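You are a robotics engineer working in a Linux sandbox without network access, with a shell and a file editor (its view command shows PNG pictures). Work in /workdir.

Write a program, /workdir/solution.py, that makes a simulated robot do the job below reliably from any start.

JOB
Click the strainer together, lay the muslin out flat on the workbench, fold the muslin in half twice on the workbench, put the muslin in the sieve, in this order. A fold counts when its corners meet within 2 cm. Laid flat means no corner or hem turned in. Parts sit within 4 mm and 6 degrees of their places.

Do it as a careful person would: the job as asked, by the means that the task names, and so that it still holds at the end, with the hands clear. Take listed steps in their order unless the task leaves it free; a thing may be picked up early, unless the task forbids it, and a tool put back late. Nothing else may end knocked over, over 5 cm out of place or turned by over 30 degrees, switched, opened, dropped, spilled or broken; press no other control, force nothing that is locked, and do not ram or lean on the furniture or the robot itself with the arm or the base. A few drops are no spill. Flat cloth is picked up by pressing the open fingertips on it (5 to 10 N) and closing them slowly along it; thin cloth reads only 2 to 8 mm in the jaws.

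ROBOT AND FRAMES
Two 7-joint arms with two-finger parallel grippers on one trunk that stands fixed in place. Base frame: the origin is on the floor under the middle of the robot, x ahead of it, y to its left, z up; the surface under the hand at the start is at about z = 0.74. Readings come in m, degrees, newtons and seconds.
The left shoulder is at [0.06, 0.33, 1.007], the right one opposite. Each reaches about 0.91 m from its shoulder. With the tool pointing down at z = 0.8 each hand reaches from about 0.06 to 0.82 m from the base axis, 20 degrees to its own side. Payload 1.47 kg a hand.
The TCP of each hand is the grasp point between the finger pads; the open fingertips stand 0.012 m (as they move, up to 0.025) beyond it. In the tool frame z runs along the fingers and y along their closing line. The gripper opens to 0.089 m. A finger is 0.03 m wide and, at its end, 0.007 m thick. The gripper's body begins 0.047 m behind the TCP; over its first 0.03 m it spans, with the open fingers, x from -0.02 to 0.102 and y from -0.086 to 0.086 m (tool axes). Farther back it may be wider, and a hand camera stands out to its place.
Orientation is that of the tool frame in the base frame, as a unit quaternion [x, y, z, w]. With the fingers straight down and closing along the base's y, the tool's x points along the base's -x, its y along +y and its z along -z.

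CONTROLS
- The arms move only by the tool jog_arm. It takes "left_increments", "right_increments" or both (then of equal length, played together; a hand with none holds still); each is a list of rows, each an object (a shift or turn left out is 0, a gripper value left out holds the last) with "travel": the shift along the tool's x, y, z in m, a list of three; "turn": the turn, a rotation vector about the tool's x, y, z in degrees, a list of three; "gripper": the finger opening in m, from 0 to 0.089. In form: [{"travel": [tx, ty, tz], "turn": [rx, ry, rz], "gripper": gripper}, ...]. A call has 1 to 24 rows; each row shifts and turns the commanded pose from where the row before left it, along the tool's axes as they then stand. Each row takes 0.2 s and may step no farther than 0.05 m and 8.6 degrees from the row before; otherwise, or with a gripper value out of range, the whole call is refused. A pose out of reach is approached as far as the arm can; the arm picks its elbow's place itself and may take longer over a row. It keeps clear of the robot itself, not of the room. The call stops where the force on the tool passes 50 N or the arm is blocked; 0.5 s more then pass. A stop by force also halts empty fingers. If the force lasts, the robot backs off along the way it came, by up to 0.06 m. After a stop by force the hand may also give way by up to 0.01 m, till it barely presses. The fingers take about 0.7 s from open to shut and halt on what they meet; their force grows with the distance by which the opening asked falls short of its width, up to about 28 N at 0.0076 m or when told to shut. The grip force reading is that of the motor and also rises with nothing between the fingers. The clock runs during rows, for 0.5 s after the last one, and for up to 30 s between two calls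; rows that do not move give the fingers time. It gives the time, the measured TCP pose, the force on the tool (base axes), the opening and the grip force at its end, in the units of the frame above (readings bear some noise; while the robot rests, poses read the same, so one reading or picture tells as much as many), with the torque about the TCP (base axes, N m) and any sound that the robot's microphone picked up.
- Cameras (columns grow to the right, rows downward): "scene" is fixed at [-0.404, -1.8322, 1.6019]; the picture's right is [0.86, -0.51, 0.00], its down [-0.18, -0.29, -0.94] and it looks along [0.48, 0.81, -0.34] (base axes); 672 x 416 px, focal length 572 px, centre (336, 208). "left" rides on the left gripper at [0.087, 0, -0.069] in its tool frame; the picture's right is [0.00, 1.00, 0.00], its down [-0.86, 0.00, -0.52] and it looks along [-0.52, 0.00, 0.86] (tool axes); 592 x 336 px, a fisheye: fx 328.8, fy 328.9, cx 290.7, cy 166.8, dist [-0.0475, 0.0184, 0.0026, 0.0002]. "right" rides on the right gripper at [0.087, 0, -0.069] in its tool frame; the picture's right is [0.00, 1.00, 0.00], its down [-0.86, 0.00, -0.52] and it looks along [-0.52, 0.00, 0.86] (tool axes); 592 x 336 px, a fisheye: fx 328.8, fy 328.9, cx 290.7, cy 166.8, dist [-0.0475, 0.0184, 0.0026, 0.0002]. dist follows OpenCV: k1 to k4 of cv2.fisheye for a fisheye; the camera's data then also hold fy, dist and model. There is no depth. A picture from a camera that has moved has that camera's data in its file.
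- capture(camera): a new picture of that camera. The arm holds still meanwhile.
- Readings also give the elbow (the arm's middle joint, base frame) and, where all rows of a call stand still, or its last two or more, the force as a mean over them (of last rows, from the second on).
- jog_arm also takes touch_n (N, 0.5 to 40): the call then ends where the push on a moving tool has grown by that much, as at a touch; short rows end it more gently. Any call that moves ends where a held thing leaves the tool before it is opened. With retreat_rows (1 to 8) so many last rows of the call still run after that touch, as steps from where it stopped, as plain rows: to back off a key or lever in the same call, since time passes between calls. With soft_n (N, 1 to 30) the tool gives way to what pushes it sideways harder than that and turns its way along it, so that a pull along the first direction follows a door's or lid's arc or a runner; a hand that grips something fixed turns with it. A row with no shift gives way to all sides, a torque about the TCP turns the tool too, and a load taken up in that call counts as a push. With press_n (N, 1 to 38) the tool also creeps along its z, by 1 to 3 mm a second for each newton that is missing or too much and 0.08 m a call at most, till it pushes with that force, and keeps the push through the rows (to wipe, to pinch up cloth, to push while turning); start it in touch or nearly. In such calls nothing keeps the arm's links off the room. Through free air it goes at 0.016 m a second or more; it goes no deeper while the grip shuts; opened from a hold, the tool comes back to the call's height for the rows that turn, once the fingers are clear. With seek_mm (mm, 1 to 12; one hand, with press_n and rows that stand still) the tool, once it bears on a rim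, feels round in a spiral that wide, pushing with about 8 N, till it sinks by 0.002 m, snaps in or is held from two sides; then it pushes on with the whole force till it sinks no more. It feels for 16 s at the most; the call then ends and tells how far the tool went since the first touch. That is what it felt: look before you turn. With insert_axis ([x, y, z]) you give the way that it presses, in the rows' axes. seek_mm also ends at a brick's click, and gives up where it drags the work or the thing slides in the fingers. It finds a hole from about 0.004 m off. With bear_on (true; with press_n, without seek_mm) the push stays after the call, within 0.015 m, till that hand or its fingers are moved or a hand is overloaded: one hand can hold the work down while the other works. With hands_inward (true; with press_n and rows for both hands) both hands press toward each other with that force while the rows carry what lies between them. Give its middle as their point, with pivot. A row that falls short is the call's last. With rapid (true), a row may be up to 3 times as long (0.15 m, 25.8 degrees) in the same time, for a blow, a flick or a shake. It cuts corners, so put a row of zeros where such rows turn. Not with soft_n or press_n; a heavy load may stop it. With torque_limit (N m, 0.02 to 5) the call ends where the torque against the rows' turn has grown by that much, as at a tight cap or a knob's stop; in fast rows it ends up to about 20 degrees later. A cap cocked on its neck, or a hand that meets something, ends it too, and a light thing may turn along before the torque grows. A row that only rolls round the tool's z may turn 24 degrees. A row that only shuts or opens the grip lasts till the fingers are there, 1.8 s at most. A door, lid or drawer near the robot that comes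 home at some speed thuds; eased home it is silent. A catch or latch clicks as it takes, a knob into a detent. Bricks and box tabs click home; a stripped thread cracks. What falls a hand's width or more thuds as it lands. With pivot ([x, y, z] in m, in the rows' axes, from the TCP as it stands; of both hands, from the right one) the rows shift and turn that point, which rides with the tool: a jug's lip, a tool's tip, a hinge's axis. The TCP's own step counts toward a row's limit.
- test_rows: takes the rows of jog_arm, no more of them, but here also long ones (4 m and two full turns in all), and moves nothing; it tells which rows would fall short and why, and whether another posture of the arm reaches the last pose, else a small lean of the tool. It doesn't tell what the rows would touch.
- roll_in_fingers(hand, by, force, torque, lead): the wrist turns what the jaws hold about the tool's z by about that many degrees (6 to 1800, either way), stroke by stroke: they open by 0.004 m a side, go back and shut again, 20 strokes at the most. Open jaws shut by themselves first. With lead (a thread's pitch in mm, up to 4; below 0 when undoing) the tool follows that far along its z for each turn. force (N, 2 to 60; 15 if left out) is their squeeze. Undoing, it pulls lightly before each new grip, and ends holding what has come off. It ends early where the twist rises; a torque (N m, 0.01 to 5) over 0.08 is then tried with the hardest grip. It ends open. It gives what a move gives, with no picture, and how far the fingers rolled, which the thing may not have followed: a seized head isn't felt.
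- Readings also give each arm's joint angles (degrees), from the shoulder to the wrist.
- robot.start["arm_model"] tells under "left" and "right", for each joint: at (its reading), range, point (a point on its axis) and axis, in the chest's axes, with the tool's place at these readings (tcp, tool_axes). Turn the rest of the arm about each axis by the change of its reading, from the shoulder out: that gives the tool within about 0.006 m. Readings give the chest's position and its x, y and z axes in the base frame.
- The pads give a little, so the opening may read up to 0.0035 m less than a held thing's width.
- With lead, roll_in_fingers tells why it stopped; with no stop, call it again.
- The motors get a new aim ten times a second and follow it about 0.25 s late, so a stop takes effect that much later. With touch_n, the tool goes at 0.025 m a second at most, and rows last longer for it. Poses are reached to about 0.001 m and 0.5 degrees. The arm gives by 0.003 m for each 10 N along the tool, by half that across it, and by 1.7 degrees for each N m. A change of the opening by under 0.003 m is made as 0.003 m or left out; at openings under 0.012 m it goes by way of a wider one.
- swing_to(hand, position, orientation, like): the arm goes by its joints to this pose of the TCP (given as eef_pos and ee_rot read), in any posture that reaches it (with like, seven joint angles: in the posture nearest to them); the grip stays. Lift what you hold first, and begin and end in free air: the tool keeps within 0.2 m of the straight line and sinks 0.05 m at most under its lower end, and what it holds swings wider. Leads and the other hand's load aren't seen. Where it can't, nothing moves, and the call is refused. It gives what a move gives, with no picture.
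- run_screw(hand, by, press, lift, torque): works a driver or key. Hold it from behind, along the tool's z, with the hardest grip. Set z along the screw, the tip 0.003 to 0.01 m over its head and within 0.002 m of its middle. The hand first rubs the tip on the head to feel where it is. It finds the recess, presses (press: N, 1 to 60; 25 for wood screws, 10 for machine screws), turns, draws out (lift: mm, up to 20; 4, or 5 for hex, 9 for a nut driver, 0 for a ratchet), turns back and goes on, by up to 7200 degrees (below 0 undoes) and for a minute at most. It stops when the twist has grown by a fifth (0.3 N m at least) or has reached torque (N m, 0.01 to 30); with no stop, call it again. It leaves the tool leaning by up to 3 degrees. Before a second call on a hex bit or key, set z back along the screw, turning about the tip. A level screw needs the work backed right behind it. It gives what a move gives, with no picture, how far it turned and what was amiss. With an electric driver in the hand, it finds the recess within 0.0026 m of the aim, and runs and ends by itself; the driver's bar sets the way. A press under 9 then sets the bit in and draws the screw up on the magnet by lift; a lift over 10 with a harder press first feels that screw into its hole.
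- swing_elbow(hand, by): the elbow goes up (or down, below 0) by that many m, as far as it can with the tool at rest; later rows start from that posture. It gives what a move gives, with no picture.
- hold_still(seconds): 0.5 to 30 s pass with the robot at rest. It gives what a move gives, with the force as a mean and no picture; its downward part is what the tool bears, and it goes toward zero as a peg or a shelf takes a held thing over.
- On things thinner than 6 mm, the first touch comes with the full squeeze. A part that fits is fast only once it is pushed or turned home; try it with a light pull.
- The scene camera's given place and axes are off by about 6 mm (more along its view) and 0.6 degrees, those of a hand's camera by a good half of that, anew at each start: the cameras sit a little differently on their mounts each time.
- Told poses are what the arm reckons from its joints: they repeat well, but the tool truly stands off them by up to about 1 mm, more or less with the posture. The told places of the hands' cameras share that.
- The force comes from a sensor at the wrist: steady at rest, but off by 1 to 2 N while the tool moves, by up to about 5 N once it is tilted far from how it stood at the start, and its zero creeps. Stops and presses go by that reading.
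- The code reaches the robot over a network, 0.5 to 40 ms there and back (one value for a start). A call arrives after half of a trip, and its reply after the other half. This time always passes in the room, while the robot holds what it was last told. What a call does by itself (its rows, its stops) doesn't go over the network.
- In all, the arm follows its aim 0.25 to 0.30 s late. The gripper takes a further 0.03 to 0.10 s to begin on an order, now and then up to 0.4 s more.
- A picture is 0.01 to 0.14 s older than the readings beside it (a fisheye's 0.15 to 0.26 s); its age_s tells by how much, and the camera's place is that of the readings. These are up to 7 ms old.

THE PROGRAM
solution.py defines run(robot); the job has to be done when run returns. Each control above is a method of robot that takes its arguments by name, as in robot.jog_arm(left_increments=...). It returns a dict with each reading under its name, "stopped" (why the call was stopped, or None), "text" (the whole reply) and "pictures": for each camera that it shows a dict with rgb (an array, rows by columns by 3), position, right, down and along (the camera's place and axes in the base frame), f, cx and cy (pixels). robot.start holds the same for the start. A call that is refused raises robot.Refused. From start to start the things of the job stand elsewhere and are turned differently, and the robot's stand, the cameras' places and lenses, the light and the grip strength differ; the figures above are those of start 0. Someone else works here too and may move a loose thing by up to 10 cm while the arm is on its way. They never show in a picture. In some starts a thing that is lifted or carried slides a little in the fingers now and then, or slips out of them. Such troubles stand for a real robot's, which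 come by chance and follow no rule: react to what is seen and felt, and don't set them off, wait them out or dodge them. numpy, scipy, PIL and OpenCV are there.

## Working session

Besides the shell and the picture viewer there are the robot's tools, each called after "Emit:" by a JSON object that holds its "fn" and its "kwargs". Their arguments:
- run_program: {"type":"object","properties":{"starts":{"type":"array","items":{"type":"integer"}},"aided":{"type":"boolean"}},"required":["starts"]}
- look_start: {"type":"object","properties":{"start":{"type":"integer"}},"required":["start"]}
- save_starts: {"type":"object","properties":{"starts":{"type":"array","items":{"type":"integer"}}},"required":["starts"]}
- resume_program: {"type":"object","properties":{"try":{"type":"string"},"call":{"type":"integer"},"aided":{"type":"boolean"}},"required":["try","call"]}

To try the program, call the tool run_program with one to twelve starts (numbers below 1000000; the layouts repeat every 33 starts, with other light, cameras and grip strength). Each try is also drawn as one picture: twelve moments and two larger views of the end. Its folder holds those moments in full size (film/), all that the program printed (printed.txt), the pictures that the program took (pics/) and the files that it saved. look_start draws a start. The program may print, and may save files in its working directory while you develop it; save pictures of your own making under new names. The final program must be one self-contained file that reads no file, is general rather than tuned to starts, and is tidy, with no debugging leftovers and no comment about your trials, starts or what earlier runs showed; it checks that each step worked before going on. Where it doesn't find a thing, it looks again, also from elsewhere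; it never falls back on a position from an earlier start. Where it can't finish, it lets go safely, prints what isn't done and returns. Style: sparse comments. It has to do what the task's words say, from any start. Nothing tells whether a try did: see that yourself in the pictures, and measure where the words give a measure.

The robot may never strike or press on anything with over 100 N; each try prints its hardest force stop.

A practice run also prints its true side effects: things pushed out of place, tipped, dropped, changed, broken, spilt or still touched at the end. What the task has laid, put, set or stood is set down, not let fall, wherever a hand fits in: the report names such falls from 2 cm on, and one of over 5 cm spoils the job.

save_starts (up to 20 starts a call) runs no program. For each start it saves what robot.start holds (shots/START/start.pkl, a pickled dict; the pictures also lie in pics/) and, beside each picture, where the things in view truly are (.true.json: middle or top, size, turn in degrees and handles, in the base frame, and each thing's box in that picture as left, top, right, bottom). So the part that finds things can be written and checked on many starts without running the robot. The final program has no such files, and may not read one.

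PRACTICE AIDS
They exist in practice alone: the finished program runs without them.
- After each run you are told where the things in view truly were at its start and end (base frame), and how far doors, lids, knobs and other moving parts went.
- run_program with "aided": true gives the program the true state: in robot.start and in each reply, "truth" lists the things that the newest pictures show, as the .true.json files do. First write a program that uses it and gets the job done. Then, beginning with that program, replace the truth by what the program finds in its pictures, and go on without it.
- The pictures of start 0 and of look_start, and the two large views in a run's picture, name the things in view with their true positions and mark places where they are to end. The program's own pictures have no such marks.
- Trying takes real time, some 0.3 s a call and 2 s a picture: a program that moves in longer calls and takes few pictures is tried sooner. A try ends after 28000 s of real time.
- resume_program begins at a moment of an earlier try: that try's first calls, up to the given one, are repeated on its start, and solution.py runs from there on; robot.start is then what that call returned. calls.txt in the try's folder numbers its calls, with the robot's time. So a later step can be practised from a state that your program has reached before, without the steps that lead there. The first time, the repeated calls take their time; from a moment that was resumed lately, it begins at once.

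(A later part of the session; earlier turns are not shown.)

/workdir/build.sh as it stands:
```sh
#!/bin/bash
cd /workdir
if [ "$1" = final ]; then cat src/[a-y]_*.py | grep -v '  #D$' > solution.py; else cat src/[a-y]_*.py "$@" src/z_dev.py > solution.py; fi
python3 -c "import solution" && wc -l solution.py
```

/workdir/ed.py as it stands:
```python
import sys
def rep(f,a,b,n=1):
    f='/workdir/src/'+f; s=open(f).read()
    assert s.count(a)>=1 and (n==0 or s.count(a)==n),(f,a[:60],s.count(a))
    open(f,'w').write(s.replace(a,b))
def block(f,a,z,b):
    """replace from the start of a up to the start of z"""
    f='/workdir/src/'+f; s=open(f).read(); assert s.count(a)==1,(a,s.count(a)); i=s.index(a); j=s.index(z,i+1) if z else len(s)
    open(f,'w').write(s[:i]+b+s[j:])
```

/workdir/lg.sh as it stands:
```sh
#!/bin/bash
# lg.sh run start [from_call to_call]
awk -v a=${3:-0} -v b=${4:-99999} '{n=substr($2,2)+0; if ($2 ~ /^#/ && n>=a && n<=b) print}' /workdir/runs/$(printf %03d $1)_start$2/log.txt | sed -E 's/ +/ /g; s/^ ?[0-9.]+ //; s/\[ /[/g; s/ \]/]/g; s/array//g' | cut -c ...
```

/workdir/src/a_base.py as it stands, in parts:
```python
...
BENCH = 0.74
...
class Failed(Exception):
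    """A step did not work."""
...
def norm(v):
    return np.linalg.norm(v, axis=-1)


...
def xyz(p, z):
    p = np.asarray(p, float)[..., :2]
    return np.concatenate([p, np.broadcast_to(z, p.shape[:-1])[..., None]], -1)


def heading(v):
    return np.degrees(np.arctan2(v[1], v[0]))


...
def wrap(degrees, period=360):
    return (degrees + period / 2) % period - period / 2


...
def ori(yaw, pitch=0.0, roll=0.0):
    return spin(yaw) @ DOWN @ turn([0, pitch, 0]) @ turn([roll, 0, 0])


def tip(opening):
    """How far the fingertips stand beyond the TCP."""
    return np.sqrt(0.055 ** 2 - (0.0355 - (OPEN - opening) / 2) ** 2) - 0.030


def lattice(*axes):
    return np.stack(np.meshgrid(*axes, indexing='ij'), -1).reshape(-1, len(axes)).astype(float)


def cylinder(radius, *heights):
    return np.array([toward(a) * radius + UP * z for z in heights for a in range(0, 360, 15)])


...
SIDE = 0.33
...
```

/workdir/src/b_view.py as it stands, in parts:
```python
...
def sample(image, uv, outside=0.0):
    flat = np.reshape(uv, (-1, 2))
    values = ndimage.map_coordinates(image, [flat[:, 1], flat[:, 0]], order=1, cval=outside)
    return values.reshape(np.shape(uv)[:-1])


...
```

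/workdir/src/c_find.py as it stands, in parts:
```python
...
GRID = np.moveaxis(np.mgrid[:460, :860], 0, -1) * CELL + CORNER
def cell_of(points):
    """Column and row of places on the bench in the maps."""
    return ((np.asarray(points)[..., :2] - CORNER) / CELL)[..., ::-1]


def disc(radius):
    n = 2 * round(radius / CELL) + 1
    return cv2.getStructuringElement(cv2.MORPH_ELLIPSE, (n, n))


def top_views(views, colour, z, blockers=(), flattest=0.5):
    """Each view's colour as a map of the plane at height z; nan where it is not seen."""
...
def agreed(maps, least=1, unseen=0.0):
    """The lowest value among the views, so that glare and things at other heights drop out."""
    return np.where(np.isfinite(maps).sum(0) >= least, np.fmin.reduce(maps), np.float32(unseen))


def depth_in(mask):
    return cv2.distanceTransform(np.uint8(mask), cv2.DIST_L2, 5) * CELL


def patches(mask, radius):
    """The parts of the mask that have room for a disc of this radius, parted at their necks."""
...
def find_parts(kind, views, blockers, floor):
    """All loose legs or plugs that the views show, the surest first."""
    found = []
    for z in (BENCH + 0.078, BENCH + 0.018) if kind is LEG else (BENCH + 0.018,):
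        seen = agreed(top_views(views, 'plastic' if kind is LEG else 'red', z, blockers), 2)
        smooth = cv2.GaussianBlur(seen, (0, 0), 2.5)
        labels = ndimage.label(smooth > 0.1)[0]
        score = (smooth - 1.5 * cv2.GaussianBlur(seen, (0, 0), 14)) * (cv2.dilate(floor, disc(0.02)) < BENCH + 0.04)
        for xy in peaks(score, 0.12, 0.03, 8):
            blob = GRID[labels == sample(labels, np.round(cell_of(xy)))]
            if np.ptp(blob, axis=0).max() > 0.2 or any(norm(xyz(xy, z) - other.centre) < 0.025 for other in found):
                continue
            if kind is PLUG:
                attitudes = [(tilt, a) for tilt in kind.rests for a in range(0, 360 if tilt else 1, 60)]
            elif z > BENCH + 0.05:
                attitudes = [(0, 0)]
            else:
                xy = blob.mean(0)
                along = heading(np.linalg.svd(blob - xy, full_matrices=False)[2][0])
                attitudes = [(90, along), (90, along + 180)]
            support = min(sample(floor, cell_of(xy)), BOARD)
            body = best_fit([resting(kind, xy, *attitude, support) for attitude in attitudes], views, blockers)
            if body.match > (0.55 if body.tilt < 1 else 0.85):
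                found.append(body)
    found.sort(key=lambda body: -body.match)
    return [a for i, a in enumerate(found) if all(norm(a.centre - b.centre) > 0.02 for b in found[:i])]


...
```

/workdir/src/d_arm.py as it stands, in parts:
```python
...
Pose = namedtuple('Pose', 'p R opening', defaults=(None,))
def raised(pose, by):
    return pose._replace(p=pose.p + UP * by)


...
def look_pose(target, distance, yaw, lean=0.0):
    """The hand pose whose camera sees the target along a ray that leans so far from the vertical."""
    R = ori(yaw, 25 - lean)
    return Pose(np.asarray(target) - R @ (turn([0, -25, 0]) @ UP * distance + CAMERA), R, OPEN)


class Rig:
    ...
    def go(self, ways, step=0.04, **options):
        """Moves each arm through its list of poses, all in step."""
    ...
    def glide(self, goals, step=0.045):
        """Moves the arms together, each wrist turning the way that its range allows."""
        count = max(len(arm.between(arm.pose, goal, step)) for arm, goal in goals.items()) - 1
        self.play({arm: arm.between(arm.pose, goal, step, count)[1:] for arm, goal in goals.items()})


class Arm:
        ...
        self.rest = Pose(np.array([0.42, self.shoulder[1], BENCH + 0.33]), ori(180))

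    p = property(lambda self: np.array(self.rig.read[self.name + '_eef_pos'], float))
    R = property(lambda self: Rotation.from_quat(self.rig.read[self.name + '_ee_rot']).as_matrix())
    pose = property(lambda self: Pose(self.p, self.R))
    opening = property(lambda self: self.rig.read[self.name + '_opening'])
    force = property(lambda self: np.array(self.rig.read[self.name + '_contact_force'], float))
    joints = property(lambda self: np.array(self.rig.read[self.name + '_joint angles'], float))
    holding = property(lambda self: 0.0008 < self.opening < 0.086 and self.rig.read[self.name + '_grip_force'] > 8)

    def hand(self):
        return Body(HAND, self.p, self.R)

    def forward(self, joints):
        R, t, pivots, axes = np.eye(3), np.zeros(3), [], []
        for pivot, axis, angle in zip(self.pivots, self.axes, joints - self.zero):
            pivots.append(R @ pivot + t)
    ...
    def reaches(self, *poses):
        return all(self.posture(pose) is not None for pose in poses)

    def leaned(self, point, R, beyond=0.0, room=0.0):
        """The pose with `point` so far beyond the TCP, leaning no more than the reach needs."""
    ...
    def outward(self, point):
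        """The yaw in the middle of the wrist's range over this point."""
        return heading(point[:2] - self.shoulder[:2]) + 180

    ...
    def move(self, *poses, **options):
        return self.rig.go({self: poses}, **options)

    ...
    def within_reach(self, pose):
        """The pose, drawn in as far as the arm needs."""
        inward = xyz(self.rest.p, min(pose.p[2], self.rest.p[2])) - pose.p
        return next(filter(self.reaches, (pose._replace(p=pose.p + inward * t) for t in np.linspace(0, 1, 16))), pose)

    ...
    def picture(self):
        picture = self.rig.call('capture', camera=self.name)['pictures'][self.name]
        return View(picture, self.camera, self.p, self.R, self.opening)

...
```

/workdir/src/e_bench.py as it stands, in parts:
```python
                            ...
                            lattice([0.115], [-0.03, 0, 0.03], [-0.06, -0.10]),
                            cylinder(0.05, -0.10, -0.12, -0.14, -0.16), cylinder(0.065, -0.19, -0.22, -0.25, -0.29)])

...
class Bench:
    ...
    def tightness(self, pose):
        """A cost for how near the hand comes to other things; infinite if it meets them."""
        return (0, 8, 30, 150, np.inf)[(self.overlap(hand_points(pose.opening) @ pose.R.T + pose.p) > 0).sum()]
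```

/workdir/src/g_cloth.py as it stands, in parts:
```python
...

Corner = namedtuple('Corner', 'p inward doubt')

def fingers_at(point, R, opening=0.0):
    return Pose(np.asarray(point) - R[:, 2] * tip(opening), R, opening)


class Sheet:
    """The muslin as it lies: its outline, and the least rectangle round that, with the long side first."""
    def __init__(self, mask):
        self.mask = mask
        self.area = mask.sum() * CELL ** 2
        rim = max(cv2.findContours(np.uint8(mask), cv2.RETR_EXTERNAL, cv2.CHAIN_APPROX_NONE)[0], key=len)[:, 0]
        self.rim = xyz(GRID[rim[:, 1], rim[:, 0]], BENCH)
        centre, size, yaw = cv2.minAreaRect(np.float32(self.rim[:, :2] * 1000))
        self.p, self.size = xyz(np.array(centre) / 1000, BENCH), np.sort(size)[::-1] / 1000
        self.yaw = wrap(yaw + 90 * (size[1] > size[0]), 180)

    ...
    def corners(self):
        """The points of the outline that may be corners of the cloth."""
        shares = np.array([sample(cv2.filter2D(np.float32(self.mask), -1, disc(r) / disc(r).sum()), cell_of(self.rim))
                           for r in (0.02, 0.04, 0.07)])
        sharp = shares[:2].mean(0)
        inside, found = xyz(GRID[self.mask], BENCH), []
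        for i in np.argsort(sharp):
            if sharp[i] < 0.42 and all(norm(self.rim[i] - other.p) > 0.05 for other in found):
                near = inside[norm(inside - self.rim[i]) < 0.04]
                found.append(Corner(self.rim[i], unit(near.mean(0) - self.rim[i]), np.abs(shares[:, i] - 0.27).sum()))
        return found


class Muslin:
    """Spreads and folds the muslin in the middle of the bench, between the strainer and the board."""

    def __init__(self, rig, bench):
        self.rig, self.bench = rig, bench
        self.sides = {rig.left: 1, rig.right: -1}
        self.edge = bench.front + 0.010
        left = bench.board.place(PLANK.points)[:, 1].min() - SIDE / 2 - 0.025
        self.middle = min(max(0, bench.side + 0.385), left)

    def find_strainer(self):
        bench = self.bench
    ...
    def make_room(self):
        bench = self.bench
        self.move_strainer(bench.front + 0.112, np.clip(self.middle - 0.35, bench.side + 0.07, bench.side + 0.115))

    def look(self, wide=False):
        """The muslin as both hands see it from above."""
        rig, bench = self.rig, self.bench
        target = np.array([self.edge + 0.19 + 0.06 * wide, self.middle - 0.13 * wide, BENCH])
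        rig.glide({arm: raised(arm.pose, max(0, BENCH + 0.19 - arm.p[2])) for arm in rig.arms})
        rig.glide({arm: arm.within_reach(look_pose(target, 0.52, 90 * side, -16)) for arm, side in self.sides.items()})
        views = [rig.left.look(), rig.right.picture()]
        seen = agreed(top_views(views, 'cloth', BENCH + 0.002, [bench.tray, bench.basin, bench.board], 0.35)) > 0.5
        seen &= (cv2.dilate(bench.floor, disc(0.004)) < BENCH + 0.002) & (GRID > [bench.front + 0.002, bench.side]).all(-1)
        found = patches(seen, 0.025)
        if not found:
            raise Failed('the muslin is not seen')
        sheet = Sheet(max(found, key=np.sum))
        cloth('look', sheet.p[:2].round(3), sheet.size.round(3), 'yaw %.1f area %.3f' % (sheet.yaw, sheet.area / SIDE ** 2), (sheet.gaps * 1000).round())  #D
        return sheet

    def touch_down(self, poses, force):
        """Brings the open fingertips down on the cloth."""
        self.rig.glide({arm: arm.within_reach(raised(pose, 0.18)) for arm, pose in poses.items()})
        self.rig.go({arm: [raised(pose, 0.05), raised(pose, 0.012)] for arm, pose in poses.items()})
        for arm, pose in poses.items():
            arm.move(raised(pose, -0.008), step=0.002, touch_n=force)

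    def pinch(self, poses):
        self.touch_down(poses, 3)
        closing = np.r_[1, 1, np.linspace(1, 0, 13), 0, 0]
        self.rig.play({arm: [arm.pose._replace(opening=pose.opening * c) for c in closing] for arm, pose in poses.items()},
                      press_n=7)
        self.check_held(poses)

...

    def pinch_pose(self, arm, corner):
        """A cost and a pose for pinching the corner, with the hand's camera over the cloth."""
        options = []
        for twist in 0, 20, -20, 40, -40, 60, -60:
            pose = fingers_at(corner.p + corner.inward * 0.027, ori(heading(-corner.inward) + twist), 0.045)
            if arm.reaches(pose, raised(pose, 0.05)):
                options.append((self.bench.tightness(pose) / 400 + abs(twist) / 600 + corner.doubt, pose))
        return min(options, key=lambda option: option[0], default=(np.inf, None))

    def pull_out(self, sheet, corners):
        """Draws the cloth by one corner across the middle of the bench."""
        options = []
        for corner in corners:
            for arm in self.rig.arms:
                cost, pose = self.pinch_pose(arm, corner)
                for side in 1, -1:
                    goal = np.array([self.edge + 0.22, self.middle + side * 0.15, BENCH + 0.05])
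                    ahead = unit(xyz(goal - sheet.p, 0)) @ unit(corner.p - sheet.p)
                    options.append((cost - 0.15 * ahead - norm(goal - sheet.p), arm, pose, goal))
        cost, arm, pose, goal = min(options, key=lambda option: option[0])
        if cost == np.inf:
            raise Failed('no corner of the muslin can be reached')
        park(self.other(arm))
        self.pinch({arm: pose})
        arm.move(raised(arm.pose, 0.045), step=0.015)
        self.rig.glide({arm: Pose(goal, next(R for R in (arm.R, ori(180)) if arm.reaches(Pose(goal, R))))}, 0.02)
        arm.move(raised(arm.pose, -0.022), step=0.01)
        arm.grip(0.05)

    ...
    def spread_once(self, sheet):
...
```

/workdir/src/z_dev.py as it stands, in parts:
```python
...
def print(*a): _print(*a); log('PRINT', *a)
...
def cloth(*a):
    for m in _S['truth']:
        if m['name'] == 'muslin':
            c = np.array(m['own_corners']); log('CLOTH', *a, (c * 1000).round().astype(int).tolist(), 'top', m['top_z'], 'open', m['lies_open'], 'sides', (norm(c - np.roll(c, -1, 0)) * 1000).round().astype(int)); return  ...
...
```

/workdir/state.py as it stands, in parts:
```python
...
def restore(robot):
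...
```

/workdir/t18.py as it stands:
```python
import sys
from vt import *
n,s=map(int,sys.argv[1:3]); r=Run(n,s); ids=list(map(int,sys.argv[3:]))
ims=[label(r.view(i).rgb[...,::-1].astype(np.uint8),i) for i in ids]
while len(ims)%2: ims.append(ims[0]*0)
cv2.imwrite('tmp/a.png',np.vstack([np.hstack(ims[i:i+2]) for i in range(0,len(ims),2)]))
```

View /workdir/runs/026_start7/film.png

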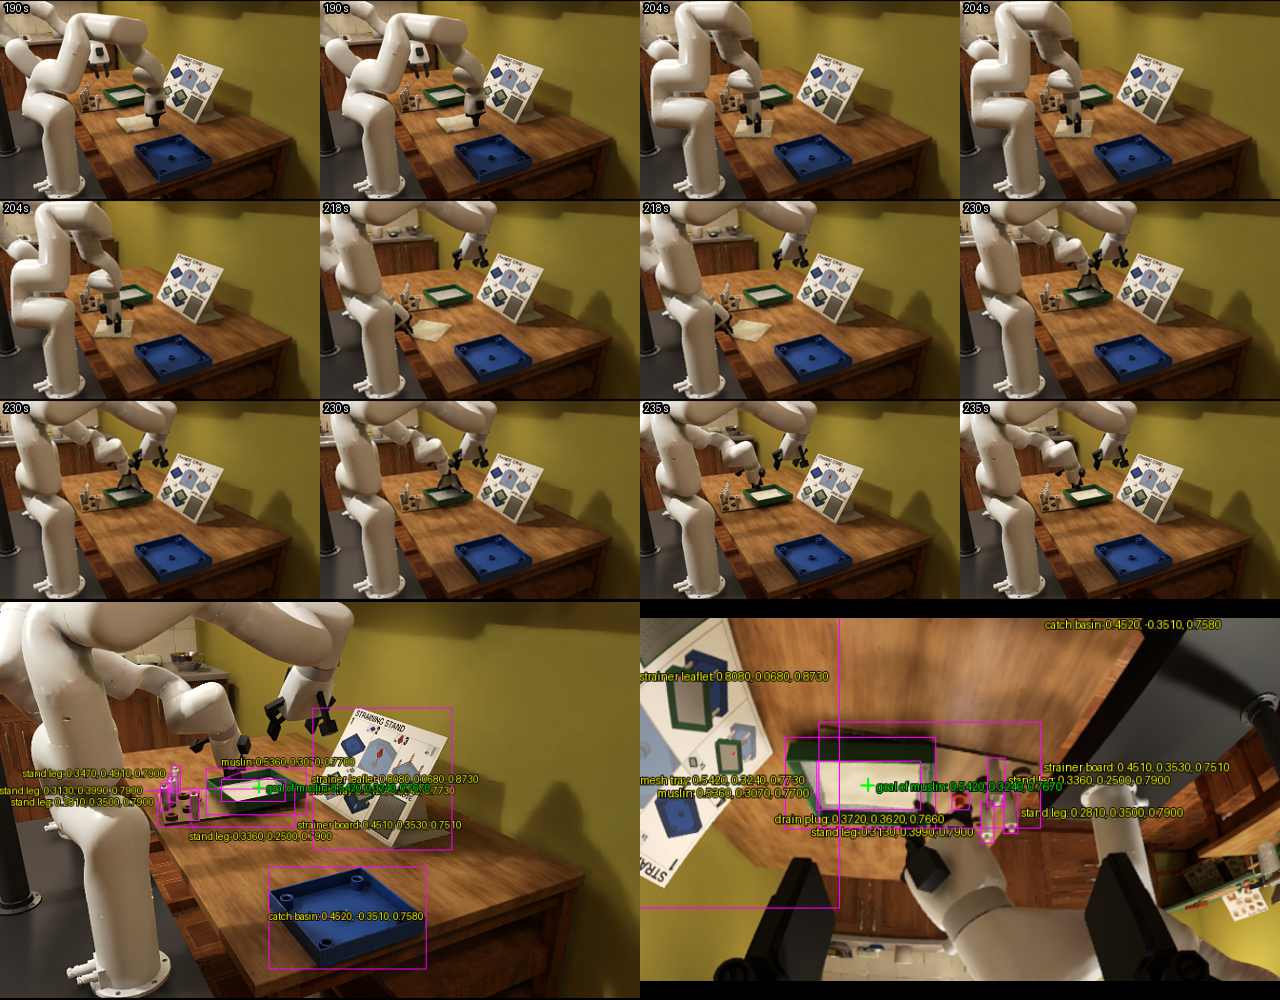

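```bash
cd /workdir; tail -12 runs/040_start18/calls.txt; python3 - <<'E'
from ed import *
block('g_cloth.py','    def look(self, wide=False):','    def touch_down(','''    def look(self, target=None):
        """The muslin as both hands see it from above."""
        rig, bench = self.rig, self.bench
        target = self.place if target is None else target
        rig.glide({arm: raised(arm.pose, max(0, BENCH + 0.19 - arm.p[2])) for arm in rig.arms})
        rig.glide({arm: arm.within_reach(look_pose(target, 0.52, 90 * side, -16)) for arm, side in self.sides.items()})
        views = [rig.left.look(), rig.right.picture()]
        seen = agreed(top_views(views, 'cloth', BENCH + 0.002, [bench.tray, bench.basin, bench.board], 0.35)) > 0.5
        seen &= (cv2.dilate(bench.floor, disc(0.004)) < BENCH + 0.002) & (GRID > [bench.front + 0.002, bench.side]).all(-1)
        found = patches(seen, 0.025)
        if not found:
            raise Failed('the muslin is not seen')
        sheet = Sheet(max(found, key=np.sum))
        cloth('look', sheet.p[:2].round(3), sheet.size.round(3), 'yaw %.1f area %.3f' % (sheet.yaw, sheet.area / SIDE ** 2), (sheet.gaps * 1000).round())  #D
        return sheet

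''')
rep('g_cloth.py',"        self.middle = min(max(0, bench.side + 0.385), left)\n","        self.middle = min(max(0, bench.side + 0.385), left)\n        self.place = np.array([self.edge + 0.18, self.middle, BENCH])\n")
rep('g_cloth.py',"self.bench.tightness(pose) / 400","self.bench.tightness(raised(pose, 0.008)) / 400")
E
cat > x3.py <<'E'
def run(robot):
    rig, b, m = restore(robot)
    s = m.look(np.array([b.front + 0.36, b.side + 0.17, BENCH]))
    for i in range(2):
        m.spread_once(s); s = m.look()
E
./build.sh state.py x3.py
```

```text
255 415.7 s jog_arm
256 416.7 s hold_still
257 416.7 s capture
258 418.8 s jog_arm
259 419.8 s hold_still
260 419.8 s capture
261 420.9 s jog_arm
262 426.4 s jog_arm
263 427.3 s jog_arm
264 428.3 s hold_still
265 428.3 s capture
266 428.3 s capture
1629 solution.py
```

Emit:
{"fn": "resume_program", "kwargs": {"try": "040_start18", "call": 266, "aided": true}}

```text
start 18: the program ran to its end; ended at 446 s after 12 calls; force stops 0; side effects: strain tray is still touched; picture: runs/041_start18/film.png
truly, at the start (base frame, m): catch basin middle [0.517, -0.324, 0.758], turned -87.0 degrees; mesh tray middle [0.683, 0.333, 0.773], turned -84.0 degrees; drain plug middle [0.46, 0.353, 0.766], turned -125.0 degrees; stand leg middle [0.4, 0.287, 0.751], turned 95.0 degrees; stand leg middle [0.533, 0.351, 0.79], turned -51.0 degrees; stand leg middle [0.518, 0.294, 0.79], turned 28.0 degrees; stand leg middle [0.588, 0.066, 0.781], turned -146.0 degrees; muslin middle [0.761, -0.338, 0.759], its own corners [[0.853, -0.275, 0.741], [0.817, -0.387, 0.741], [0.768, -0.489, 0.752], [0.63, -0.271, 0.742]], 35% lying open; workbench top [0.78, 0.25, 0.74], turned -90.0 degrees; sieve top [0.683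, 0.333, 0.767], turned -84.0 degrees; strainer board middle [0.623, 0.327, 0.751], turned -84.0 degrees
truly, at the end (base frame, m): catch basin middle [0.493, -0.38, 0.758], turned -91.0 degrees; mesh tray middle [0.493, -0.381, 0.84], turned -90.0 degrees; stand leg middle [0.576, -0.299, 0.787], turned -133.0 degrees; stand leg middle [0.412, -0.297, 0.787], turned -82.0 degrees; stand leg middle [0.574, -0.463, 0.787], turned -2.0 degrees; stand leg middle [0.41, -0.461, 0.787], turned -176.0 degrees; muslin middle [0.761, -0.337, 0.759], its own corners [[0.853, -0.275, 0.741], [0.817, -0.387, 0.741], [0.768, -0.489, 0.753], [0.629, -0.271, 0.742]], 35% lying open; workbench top [0.78, 0.25, 0.74], turned -90.0 degrees; sieve top [0.493, -0.381, 0.835], turned -90.0 degrees; strainer board middle [0.623, 0.327, 0.751], turned -84.0 degrees
EXC Failed('the muslin is not in the fingers')
```

```bash
cd /workdir; W=220 ./lg.sh 41 18; python3 t18.py 41 18 6 7
```

```text
#3 . l [0.6401 0.0267 1.129] [-1 28 24 67 28 74 -76] F [-0.2, 0.6, 0.4] g 0.0888 0.0 
#3 . r [0.6404 -0.3014 1.1303] [-32 29 30 64 27 94 -94] F [-0.7, -0.1, 0.2] g 0.0888 0.0 
#4 . l [0.6557 -0.0332 1.1144] [7 36 24 57 24 72 -70] F [0.3, 0.7, 0.8] g 0.0888 0.0 
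#4 . r [0.6335 -0.4369 1.1109] [-38 41 26 46 23 107 -101] F [-0.4, 0.5, 0.2] g 0.0888 0.0 
#7 CLOTH look [0.743 -0.37] [0.244 0.233] yaw -84.1 area 0.353 [19. 28. 69. 72.] [[853, -275, 741], [817, -387, 741], [768, -489, 752], [630, -271, 742]] top 0.802 open 0.35 sides [118 114 258 223]
#7 corners [([770, -488], 138, 0.08), ([844, -264], -121, 0.04), ([630, -272], -37, 0.09), ([826, -420], 85, 0.16)]
#8 . l [0.3606 0.4286 0.9996] [-26 -32 6 141 4 71 -22] F [-0.1, 0.3, 0.3] g 0.0888 0.1 
#9 . r [0.6518 -0.2881 0.9448] [-3 25 9 88 -4 67 4] F [-0.7, 0.3, 0.4] g 0.0453 0.1 
#10 . r [0.6536 -0.289 0.7817] [-2 37 7 97 -6 47 5] F [-0.8, -0.2, 10.9] g 0.0453 0.0 
#11 . r [0.6533 -0.2889 0.7817] [-2 38 7 96 -6 47 5] F [0.8, 0.5, 2.1] g 0.0453 0.1 {'touch_n': 3}
#12 . r [0.6524 -0.289 0.7817] [-2 37 7 96 -6 47 5] F [-0.7, 0.1, 7.0] g 0.0 21.4 {'press_n': 7}
#12 Traceback (most recent call last):
#12 END wall 23 cpu 1
```

View /workdir/runs/041_start18/film.png

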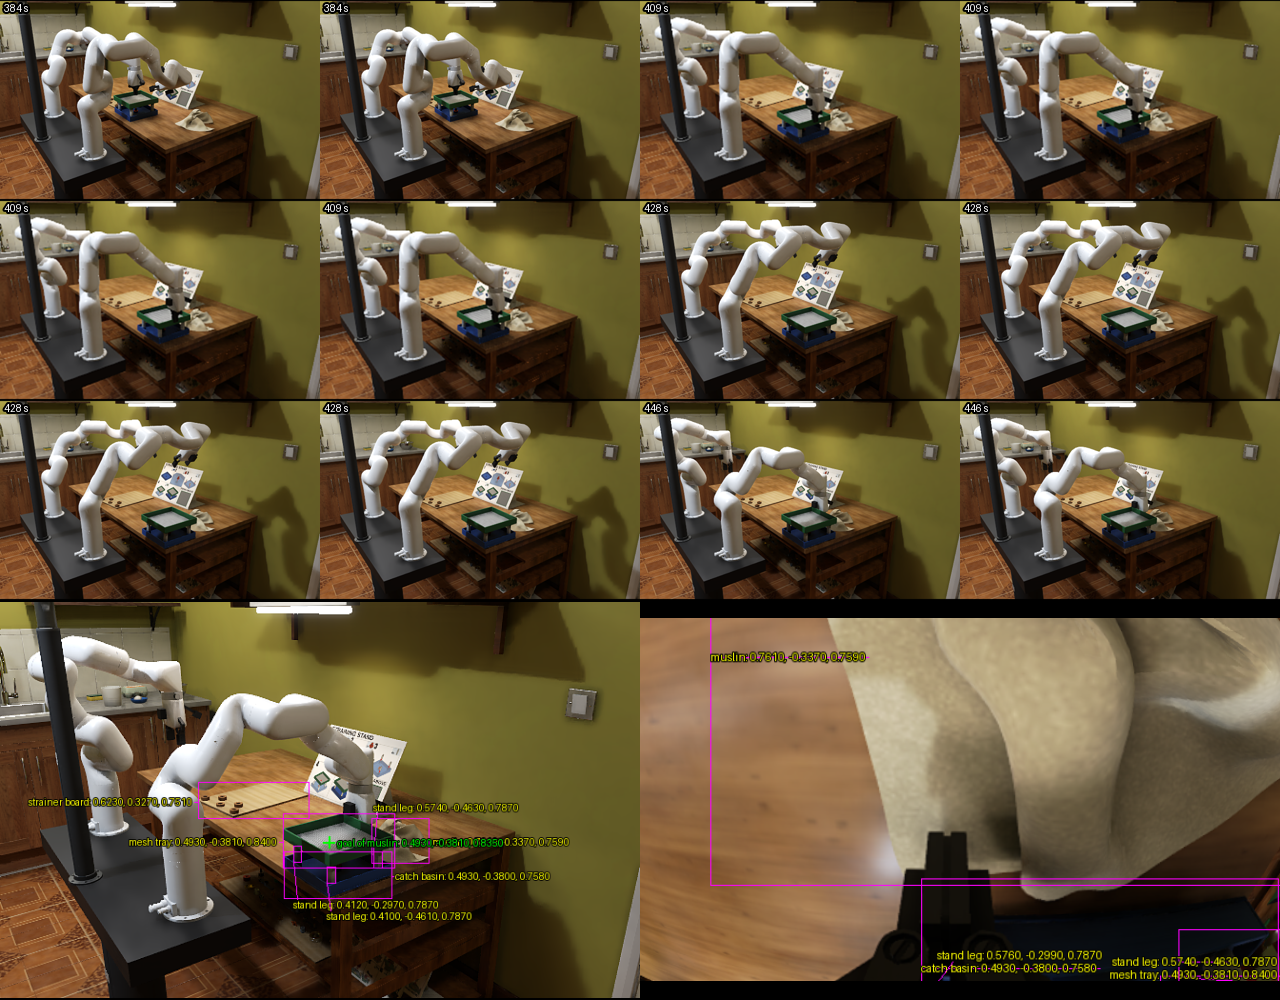

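```bash
cd /workdir; python3 - <<'E'
from ed import *
rep('e_bench.py',"cylinder(0.05, -0.10, -0.12, -0.14, -0.16)","cylinder(0.056, -0.08, -0.10, -0.13, -0.16)")
rep('g_cloth.py',"bench.front + 0.112, np.clip","bench.front + 0.102, np.clip")
block('g_cloth.py','    def touch_down(','    def pinch(','''    def touch_down(self, poses, force):
        """Brings the open fingertips down on the cloth."""
        self.rig.glide({arm: arm.within_reach(raised(pose, 0.16)) for arm, pose in poses.items()})
        self.rig.go({arm: [raised(pose, 0.04)] for arm, pose in poses.items()})
        self.rig.go({arm: [raised(pose, 0.014)] for arm, pose in poses.items()}, step=0.005, touch_n=4)
        for arm, pose in poses.items():
            arm.move(raised(pose, -0.008), step=0.002, touch_n=force)
            if arm.p[2] > pose.p[2] + 0.016:
                raise Failed('the fingers did not come down on the muslin')

''')
block('g_cloth.py','    def pinch_pose(','    def pull_out(','''    def pinch_pose(self, arm, corner):
        """A cost and a pose for pinching the corner, with the hand's camera over the cloth."""
        options = []
        for twist, pitch in lattice(range(-60, 61, 20), (0, 12, -12, 24)):
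            pose = fingers_at(corner.p + corner.inward * 0.027, ori(heading(-corner.inward) + twist, pitch), 0.045)
            options.append((self.bench.tightness(raised(pose, 0.012)) / 400 + (abs(twist) + 2 * abs(pitch)) / 600, pose))
        options.sort(key=lambda option: option[0])
        usable = ((cost + corner.doubt, pose) for cost, pose in options if arm.reaches(pose, raised(pose, 0.06)))
        return next(usable, (np.inf, None))

''')
E
python3 - <<'E'
from vt import *
print(ori(180,12)[:,2], ori(180,12)[:,0])
E
cat > x3.py <<'E'
def run(robot):
    rig, b, m = restore(robot)
    m.make_room()
    s = m.look(np.array([b.front + 0.36, b.side + 0.17, BENCH]))
    for i in range(2):
        m.spread_once(s); s = m.look()
E
./build.sh state.py x3.py
```

```text
[ 0.2079 -0.     -0.9781] [ 0.9781 -0.      0.2079]
1634 solution.py
```

Emit:
{"fn": "resume_program", "kwargs": {"try": "038_start18", "call": 235, "aided": true}}

```text
start 18: the program ran to its end; ended at 448 s after 38 calls; force stops 0; side effects: strain cloth is still touched; picture: runs/042_start18/film.png
truly, at the start (base frame, m): catch basin middle [0.517, -0.324, 0.758], turned -87.0 degrees; mesh tray middle [0.683, 0.333, 0.773], turned -84.0 degrees; drain plug middle [0.46, 0.353, 0.766], turned -125.0 degrees; stand leg middle [0.4, 0.287, 0.751], turned 95.0 degrees; stand leg middle [0.533, 0.351, 0.79], turned -51.0 degrees; stand leg middle [0.518, 0.294, 0.79], turned 28.0 degrees; stand leg middle [0.588, 0.066, 0.781], turned -146.0 degrees; muslin middle [0.761, -0.338, 0.759], its own corners [[0.853, -0.275, 0.741], [0.817, -0.387, 0.741], [0.768, -0.489, 0.752], [0.63, -0.271, 0.742]], 35% lying open; workbench top [0.78, 0.25, 0.74], turned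 -90.0 degrees; sieve top [0.683, 0.333, 0.767], turned -84.0 degrees; strainer board middle [0.623, 0.327, 0.751], turned -84.0 degrees
truly, at the end (base frame, m): catch basin middle [0.483, -0.381, 0.758], turned -90.0 degrees; mesh tray middle [0.483, -0.382, 0.84], turned -90.0 degrees; drain plug middle [0.483, -0.381, 0.763], turned -169.0 degrees; stand leg middle [0.565, -0.299, 0.787], turned -133.0 degrees; stand leg middle [0.401, -0.298, 0.787], turned -82.0 degrees; stand leg middle [0.565, -0.463, 0.787], turned -2.0 degrees; stand leg middle [0.401, -0.462, 0.787], turned -176.0 degrees; muslin middle [0.761, -0.333, 0.76], its own corners [[0.853, -0.275, 0.741], [0.817, -0.387, 0.741], [0.752, -0.487, 0.765], [0.634, -0.243, 0.742]], 36% lying open; workbench top [0.78, 0.25, 0.74], turned -90.0 degrees; sieve top [0.483, -0.382, 0.835], turned -90.0 degrees; strainer board middle [0.623, 0.327, 0.751], turned -84.0 degrees
EXC StopIteration()
```

```bash
cd /workdir; W=220 ./lg.sh 42 18 26
```

```text
#26 . l [0.3603 0.4295 1.0006] [-30 -32 10 140 6 72 -24] F [0.2, 0.4, 0.8] g 0.0888 0.2 
#26 . r [0.4826 -0.3826 1.0558] [-32 -11 22 113 4 78 81] F [-0.5, 0.7, 0.0] g 0.0888 0.0 
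#27 . l [0.6435 -0.0143 1.1076] [2 32 28 66 22 70 -67] F [0.3, 0.8, 0.4] g 0.0888 0.0 
#27 . r [0.6275 -0.4364 1.1086] [-42 38 31 51 20 105 -94] F [-0.4, 0.2, -0.1] g 0.0888 0.1 
#28 . l [0.6556 -0.0333 1.1124] [4 37 29 58 21 72 -69] F [0.2, 0.3, 0.6] g 0.0888 0.0 
#28 . r [0.6332 -0.4386 1.1105] [-41 42 32 46 19 107 -100] F [-0.3, 0.3, -0.1] g 0.0888 0.1 
#31 CLOTH look [0.744 -0.37] [0.244 0.231] yaw -82.7 area 0.352 [18. 30. 67. 71.] [[853, -275, 741], [817, -387, 741], [768, -489, 752], [630, -271, 742]] top 0.802 open 0.35 sides [118 114 258 223]
#31 corners [([768, -490], 133, 0.09), ([844, -264], -121, 0.04), ([630, -272], -38, 0.1), ([826, -420], 86, 0.16)]
#32 . l [0.3602 0.429 0.9993] [-31 -32 10 140 6 71 -24] F [0.2, 0.3, 1.1] g 0.0888 0.0 
#33 . r [0.6565 -0.2897 0.9239] [-3 38 8 69 0 84 22] F [-0.6, 0.4, 0.0] g 0.0453 0.0 
#34 . r [0.6552 -0.2891 0.8026] [-2 44 7 79 -1 68 21] F [-0.7, 0.3, 0.1] g 0.0453 0.0 
#35 . r [0.6555 -0.2905 0.7767] [-2 47 7 80 -1 66 21] F [-0.4, 0.3, 0.4] g 0.0453 0.1 {'touch_n': 4}
#36 . r [0.6569 -0.2899 0.7677] [-2 48 7 79 -1 65 21] F [-0.5, 0.2, 0.9] g 0.0453 0.3 {'touch_n': 3}
#37 . r [0.6577 -0.2907 0.7685] [-2 47 7 80 -1 64 20] F [-1.7, -1.1, 8.0] g 0.0009 28.2 {'press_n': 7}
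#38 . r [0.6559 -0.2891 0.8091] [-2 43 7 79 0 68 21] F [-0.6, 0.4, 0.0] g 0.0009 28.1 
#38 Traceback (most recent call last):
#38 END wall 71 cpu 2
```

```bash
cd /workdir; python3 - <<'E'
from ed import *
rep('d_arm.py',"0.0008 < self.opening","0.0003 < self.opening")
rep('g_cloth.py',"goal = np.array([self.edge + 0.22, self.middle + side * 0.15, BENCH + 0.05])","goal = self.place + [0, side * 0.14, 0.03]")
rep('g_cloth.py',"self.rig.glide({arm: Pose(goal, next(R for R in (arm.R, ori(180)) if arm.reaches(Pose(goal, R))))}, 0.02)",
"""yaw = arm.outward(goal) + np.clip(wrap(heading(goal - pose.p) - arm.outward(goal)), -120, 120)
        self.rig.glide({arm: arm.leaned(goal, ori(yaw), tip(0))}, 0.02)""")
E
./build.sh state.py x3.py
```

```text
1635 solution.py
```

Emit:
{"fn": "resume_program", "kwargs": {"try": "038_start18", "call": 235, "aided": true}}

```text
start 18: the program ran to its end; ended at 448 s after 37 calls; force stops 0; side effects: strain cloth is still touched; picture: runs/043_start18/film.png
truly, at the start (base frame, m): catch basin middle [0.517, -0.324, 0.758], turned -87.0 degrees; mesh tray middle [0.683, 0.333, 0.773], turned -84.0 degrees; drain plug middle [0.46, 0.353, 0.766], turned -125.0 degrees; stand leg middle [0.4, 0.287, 0.751], turned 95.0 degrees; stand leg middle [0.533, 0.351, 0.79], turned -51.0 degrees; stand leg middle [0.518, 0.294, 0.79], turned 28.0 degrees; stand leg middle [0.588, 0.066, 0.781], turned -146.0 degrees; muslin middle [0.761, -0.338, 0.759], its own corners [[0.853, -0.275, 0.741], [0.817, -0.387, 0.741], [0.768, -0.489, 0.752], [0.63, -0.271, 0.742]], 35% lying open; workbench top [0.78, 0.25, 0.74], turned -90.0 degrees; sieve top [0.683, 0.333, 0.767], turned -84.0 degrees; strainer board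 middle [0.623, 0.327, 0.751], turned -84.0 degrees
truly, at the end (base frame, m): catch basin middle [0.482, -0.383, 0.758], turned -90.0 degrees; mesh tray middle [0.483, -0.384, 0.84], turned -90.0 degrees; drain plug middle [0.482, -0.384, 0.763], turned -169.0 degrees; stand leg middle [0.565, -0.302, 0.787], turned -133.0 degrees; stand leg middle [0.401, -0.301, 0.787], turned -82.0 degrees; stand leg middle [0.564, -0.466, 0.787], turned -2.0 degrees; stand leg middle [0.4, -0.465, 0.787], turned -176.0 degrees; muslin middle [0.76, -0.334, 0.759], its own corners [[0.853, -0.275, 0.741], [0.817, -0.387, 0.741], [0.75, -0.486, 0.766], [0.639, -0.25, 0.741]], 35% lying open; workbench top [0.78, 0.25, 0.74], turned -90.0 degrees; sieve top [0.483, -0.384, 0.835], turned -90.0 degrees; strainer board middle [0.623, 0.327, 0.751], turned -84.0 degrees
EXC Failed('the muslin is not in the fingers')
```

```bash
cd /workdir; W=240 ./lg.sh 43 18 36
```

```text
#36 . r [0.6567 -0.2899 0.7677] [-3 48 7 80 -1 64 22] F [-0.5, 0.2, 1.0] g 0.0453 0.5 {'touch_n': 3}
#37 . r [0.6563 -0.2912 0.7682] [-3 47 7 80 -1 64 22] F [-1.0, -0.8, 8.0] g 0.0 22.6 {'press_n': 7}
#37 Traceback (most recent call last):
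#37 END wall 67 cpu 2
```

```bash
cd /workdir; python3 -c "
import cv2,numpy as np
a=[cv2.imread('runs/%03d_start18/film.png'%n)[600:,640:] for n in (42,43)]
cv2.imwrite('tmp/a.png',np.hstack(a))"
```

```text
(no output)
```

View /workdir/tmp/a.png

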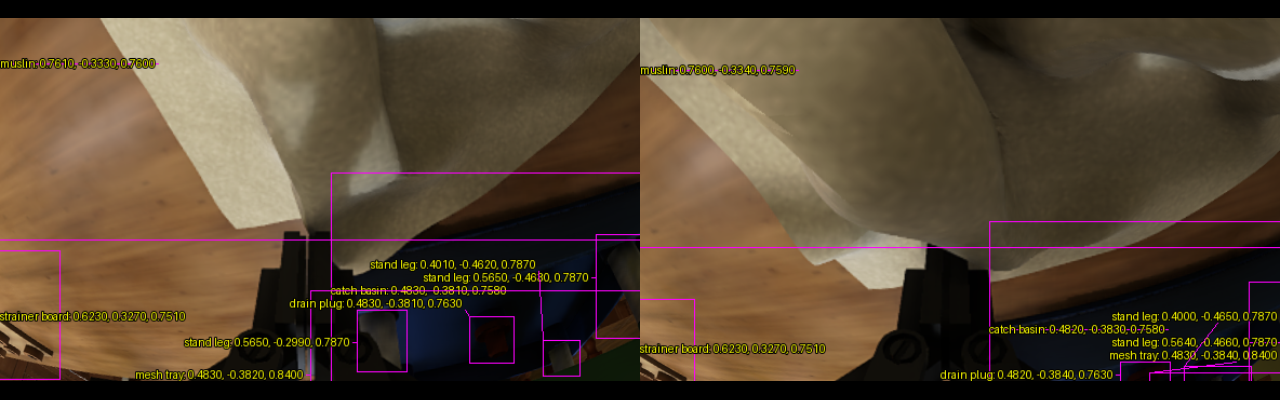

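```bash
cd /workdir; python3 - <<'E'
from ed import *
rep('g_cloth.py',"'p inward doubt'","'p inward doubt'")
rep('g_cloth.py',"        self.mask = mask\n","        self.mask, self.depth, self.inside = mask, depth_in(mask), xyz(GRID[mask], BENCH)\n")
rep('g_cloth.py',"        inside, found = xyz(GRID[self.mask], BENCH), []\n","        found = []\n")
rep('g_cloth.py',"near = inside[norm(inside - self.rim[i]) < 0.04]","near = self.inside[norm(self.inside - self.rim[i]) < 0.04]")
rep('g_cloth.py',"""        return found


class Muslin""","""        return found

    def pinch_near(self, point, R):
        \"\"\"The pose nearest to the point that has both open fingertips on the cloth.\"\"\"
        tips = lattice([0], [-0.026, 0.026], [0]) @ R.T
        room = sample(self.depth, cell_of(self.inside[:, None] + tips)).min(1)
        best = (norm(self.inside - point) + 5 * np.maximum(0.009 - room, 0)).argmin()
        return fingers_at(self.inside[best] + R[:, 0] * np.clip(R[2, 0] / 15, -0.012, 0.012), R, 0.045)


class Muslin""")
rep('g_cloth.py',"def pinch_pose(self, arm, corner):","def pinch_pose(self, arm, sheet, corner):")
rep('g_cloth.py',"self.pinch_pose(arm, corner)","self.pinch_pose(arm, sheet, corner)",2)
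rep('g_cloth.py',"pose = fingers_at(corner.p + corner.inward * 0.027, ori(heading(-corner.inward) + twist, pitch), 0.045)","pose = sheet.pinch_near(corner.p, ori(heading(-corner.inward) + twist, pitch))")
E
./build.sh state.py x3.py
```

```text
1642 solution.py
```

Emit:
{"fn": "resume_program", "kwargs": {"try": "038_start18", "call": 235, "aided": true}}

```text
start 18: the program ran to its end; ended at 452 s after 39 calls; force stops 0; side effects: none; picture: runs/044_start18/film.png
truly, at the start (base frame, m): catch basin middle [0.517, -0.324, 0.758], turned -87.0 degrees; mesh tray middle [0.683, 0.333, 0.773], turned -84.0 degrees; drain plug middle [0.46, 0.353, 0.766], turned -125.0 degrees; stand leg middle [0.4, 0.287, 0.751], turned 95.0 degrees; stand leg middle [0.533, 0.351, 0.79], turned -51.0 degrees; stand leg middle [0.518, 0.294, 0.79], turned 28.0 degrees; stand leg middle [0.588, 0.066, 0.781], turned -146.0 degrees; muslin middle [0.761, -0.338, 0.759], its own corners [[0.853, -0.275, 0.741], [0.817, -0.387, 0.741], [0.768, -0.489, 0.752], [0.63, -0.271, 0.742]], 35% lying open; workbench top [0.78, 0.25, 0.74], turned -90.0 degrees; sieve top [0.683, 0.333, 0.767], turned -84.0 degrees; strainer board middle [0.623, 0.327, 0.751], turned -84.0 degrees
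truly, at the end (base frame, m): catch basin middle [0.484, -0.383, 0.758], turned -90.0 degrees; mesh tray middle [0.484, -0.384, 0.84], turned -90.0 degrees; drain plug middle [0.484, -0.383, 0.763], turned -169.0 degrees; stand leg middle [0.566, -0.301, 0.787], turned -133.0 degrees; stand leg middle [0.402, -0.301, 0.787], turned -82.0 degrees; stand leg middle [0.566, -0.465, 0.787], turned -2.0 degrees; stand leg middle [0.402, -0.465, 0.787], turned -176.0 degrees; muslin middle [0.746, -0.318, 0.76], its own corners [[0.853, -0.275, 0.741], [0.817, -0.387, 0.741], [0.639, -0.459, 0.761], [0.627, -0.218, 0.741]], 36% lying open; workbench top [0.78, 0.25, 0.74], turned -90.0 degrees; sieve top [0.484, -0.384, 0.835], turned -90.0 degrees; strainer board middle [0.623, 0.327, 0.751], turned -84.0 degrees; strainer leaflet middle [0.947, 0.083, 0.873], turned -87.0 degrees
EXC Failed('stopped in row 7 (right hand): the held thing left the tool; the commanded pose is now the measured one')
```

```bash
cd /workdir; W=240 ./lg.sh 44 18 36
```

```text
#36 . r [0.6431 -0.2956 0.768] [-4 45 8 84 -2 62 21] F [0.0, 0.4, 0.9] g 0.0453 0.2 {'touch_n': 3}
#37 . r [0.6442 -0.296 0.7685] [-4 45 8 85 -2 62 22] F [-0.8, -0.4, 7.4] g 0.0009 28.1 {'press_n': 7}
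#38 . r [0.6419 -0.2952 0.8086] [-4 41 8 84 -1 67 22] F [-0.3, 0.5, -0.1] g 0.0009 27.8 
#39 . r [0.6219 -0.1729 0.8047] [8 38 7 90 0 60 49] F [-0.3, 0.9, 0.4] g 0.0 22.6 
#39 !! ['stopped in row 7 (right hand): the held thing left the tool; the commanded pose is now the measured one']
#39 Traceback (most recent call last):
#39 END wall 89 cpu 3
```

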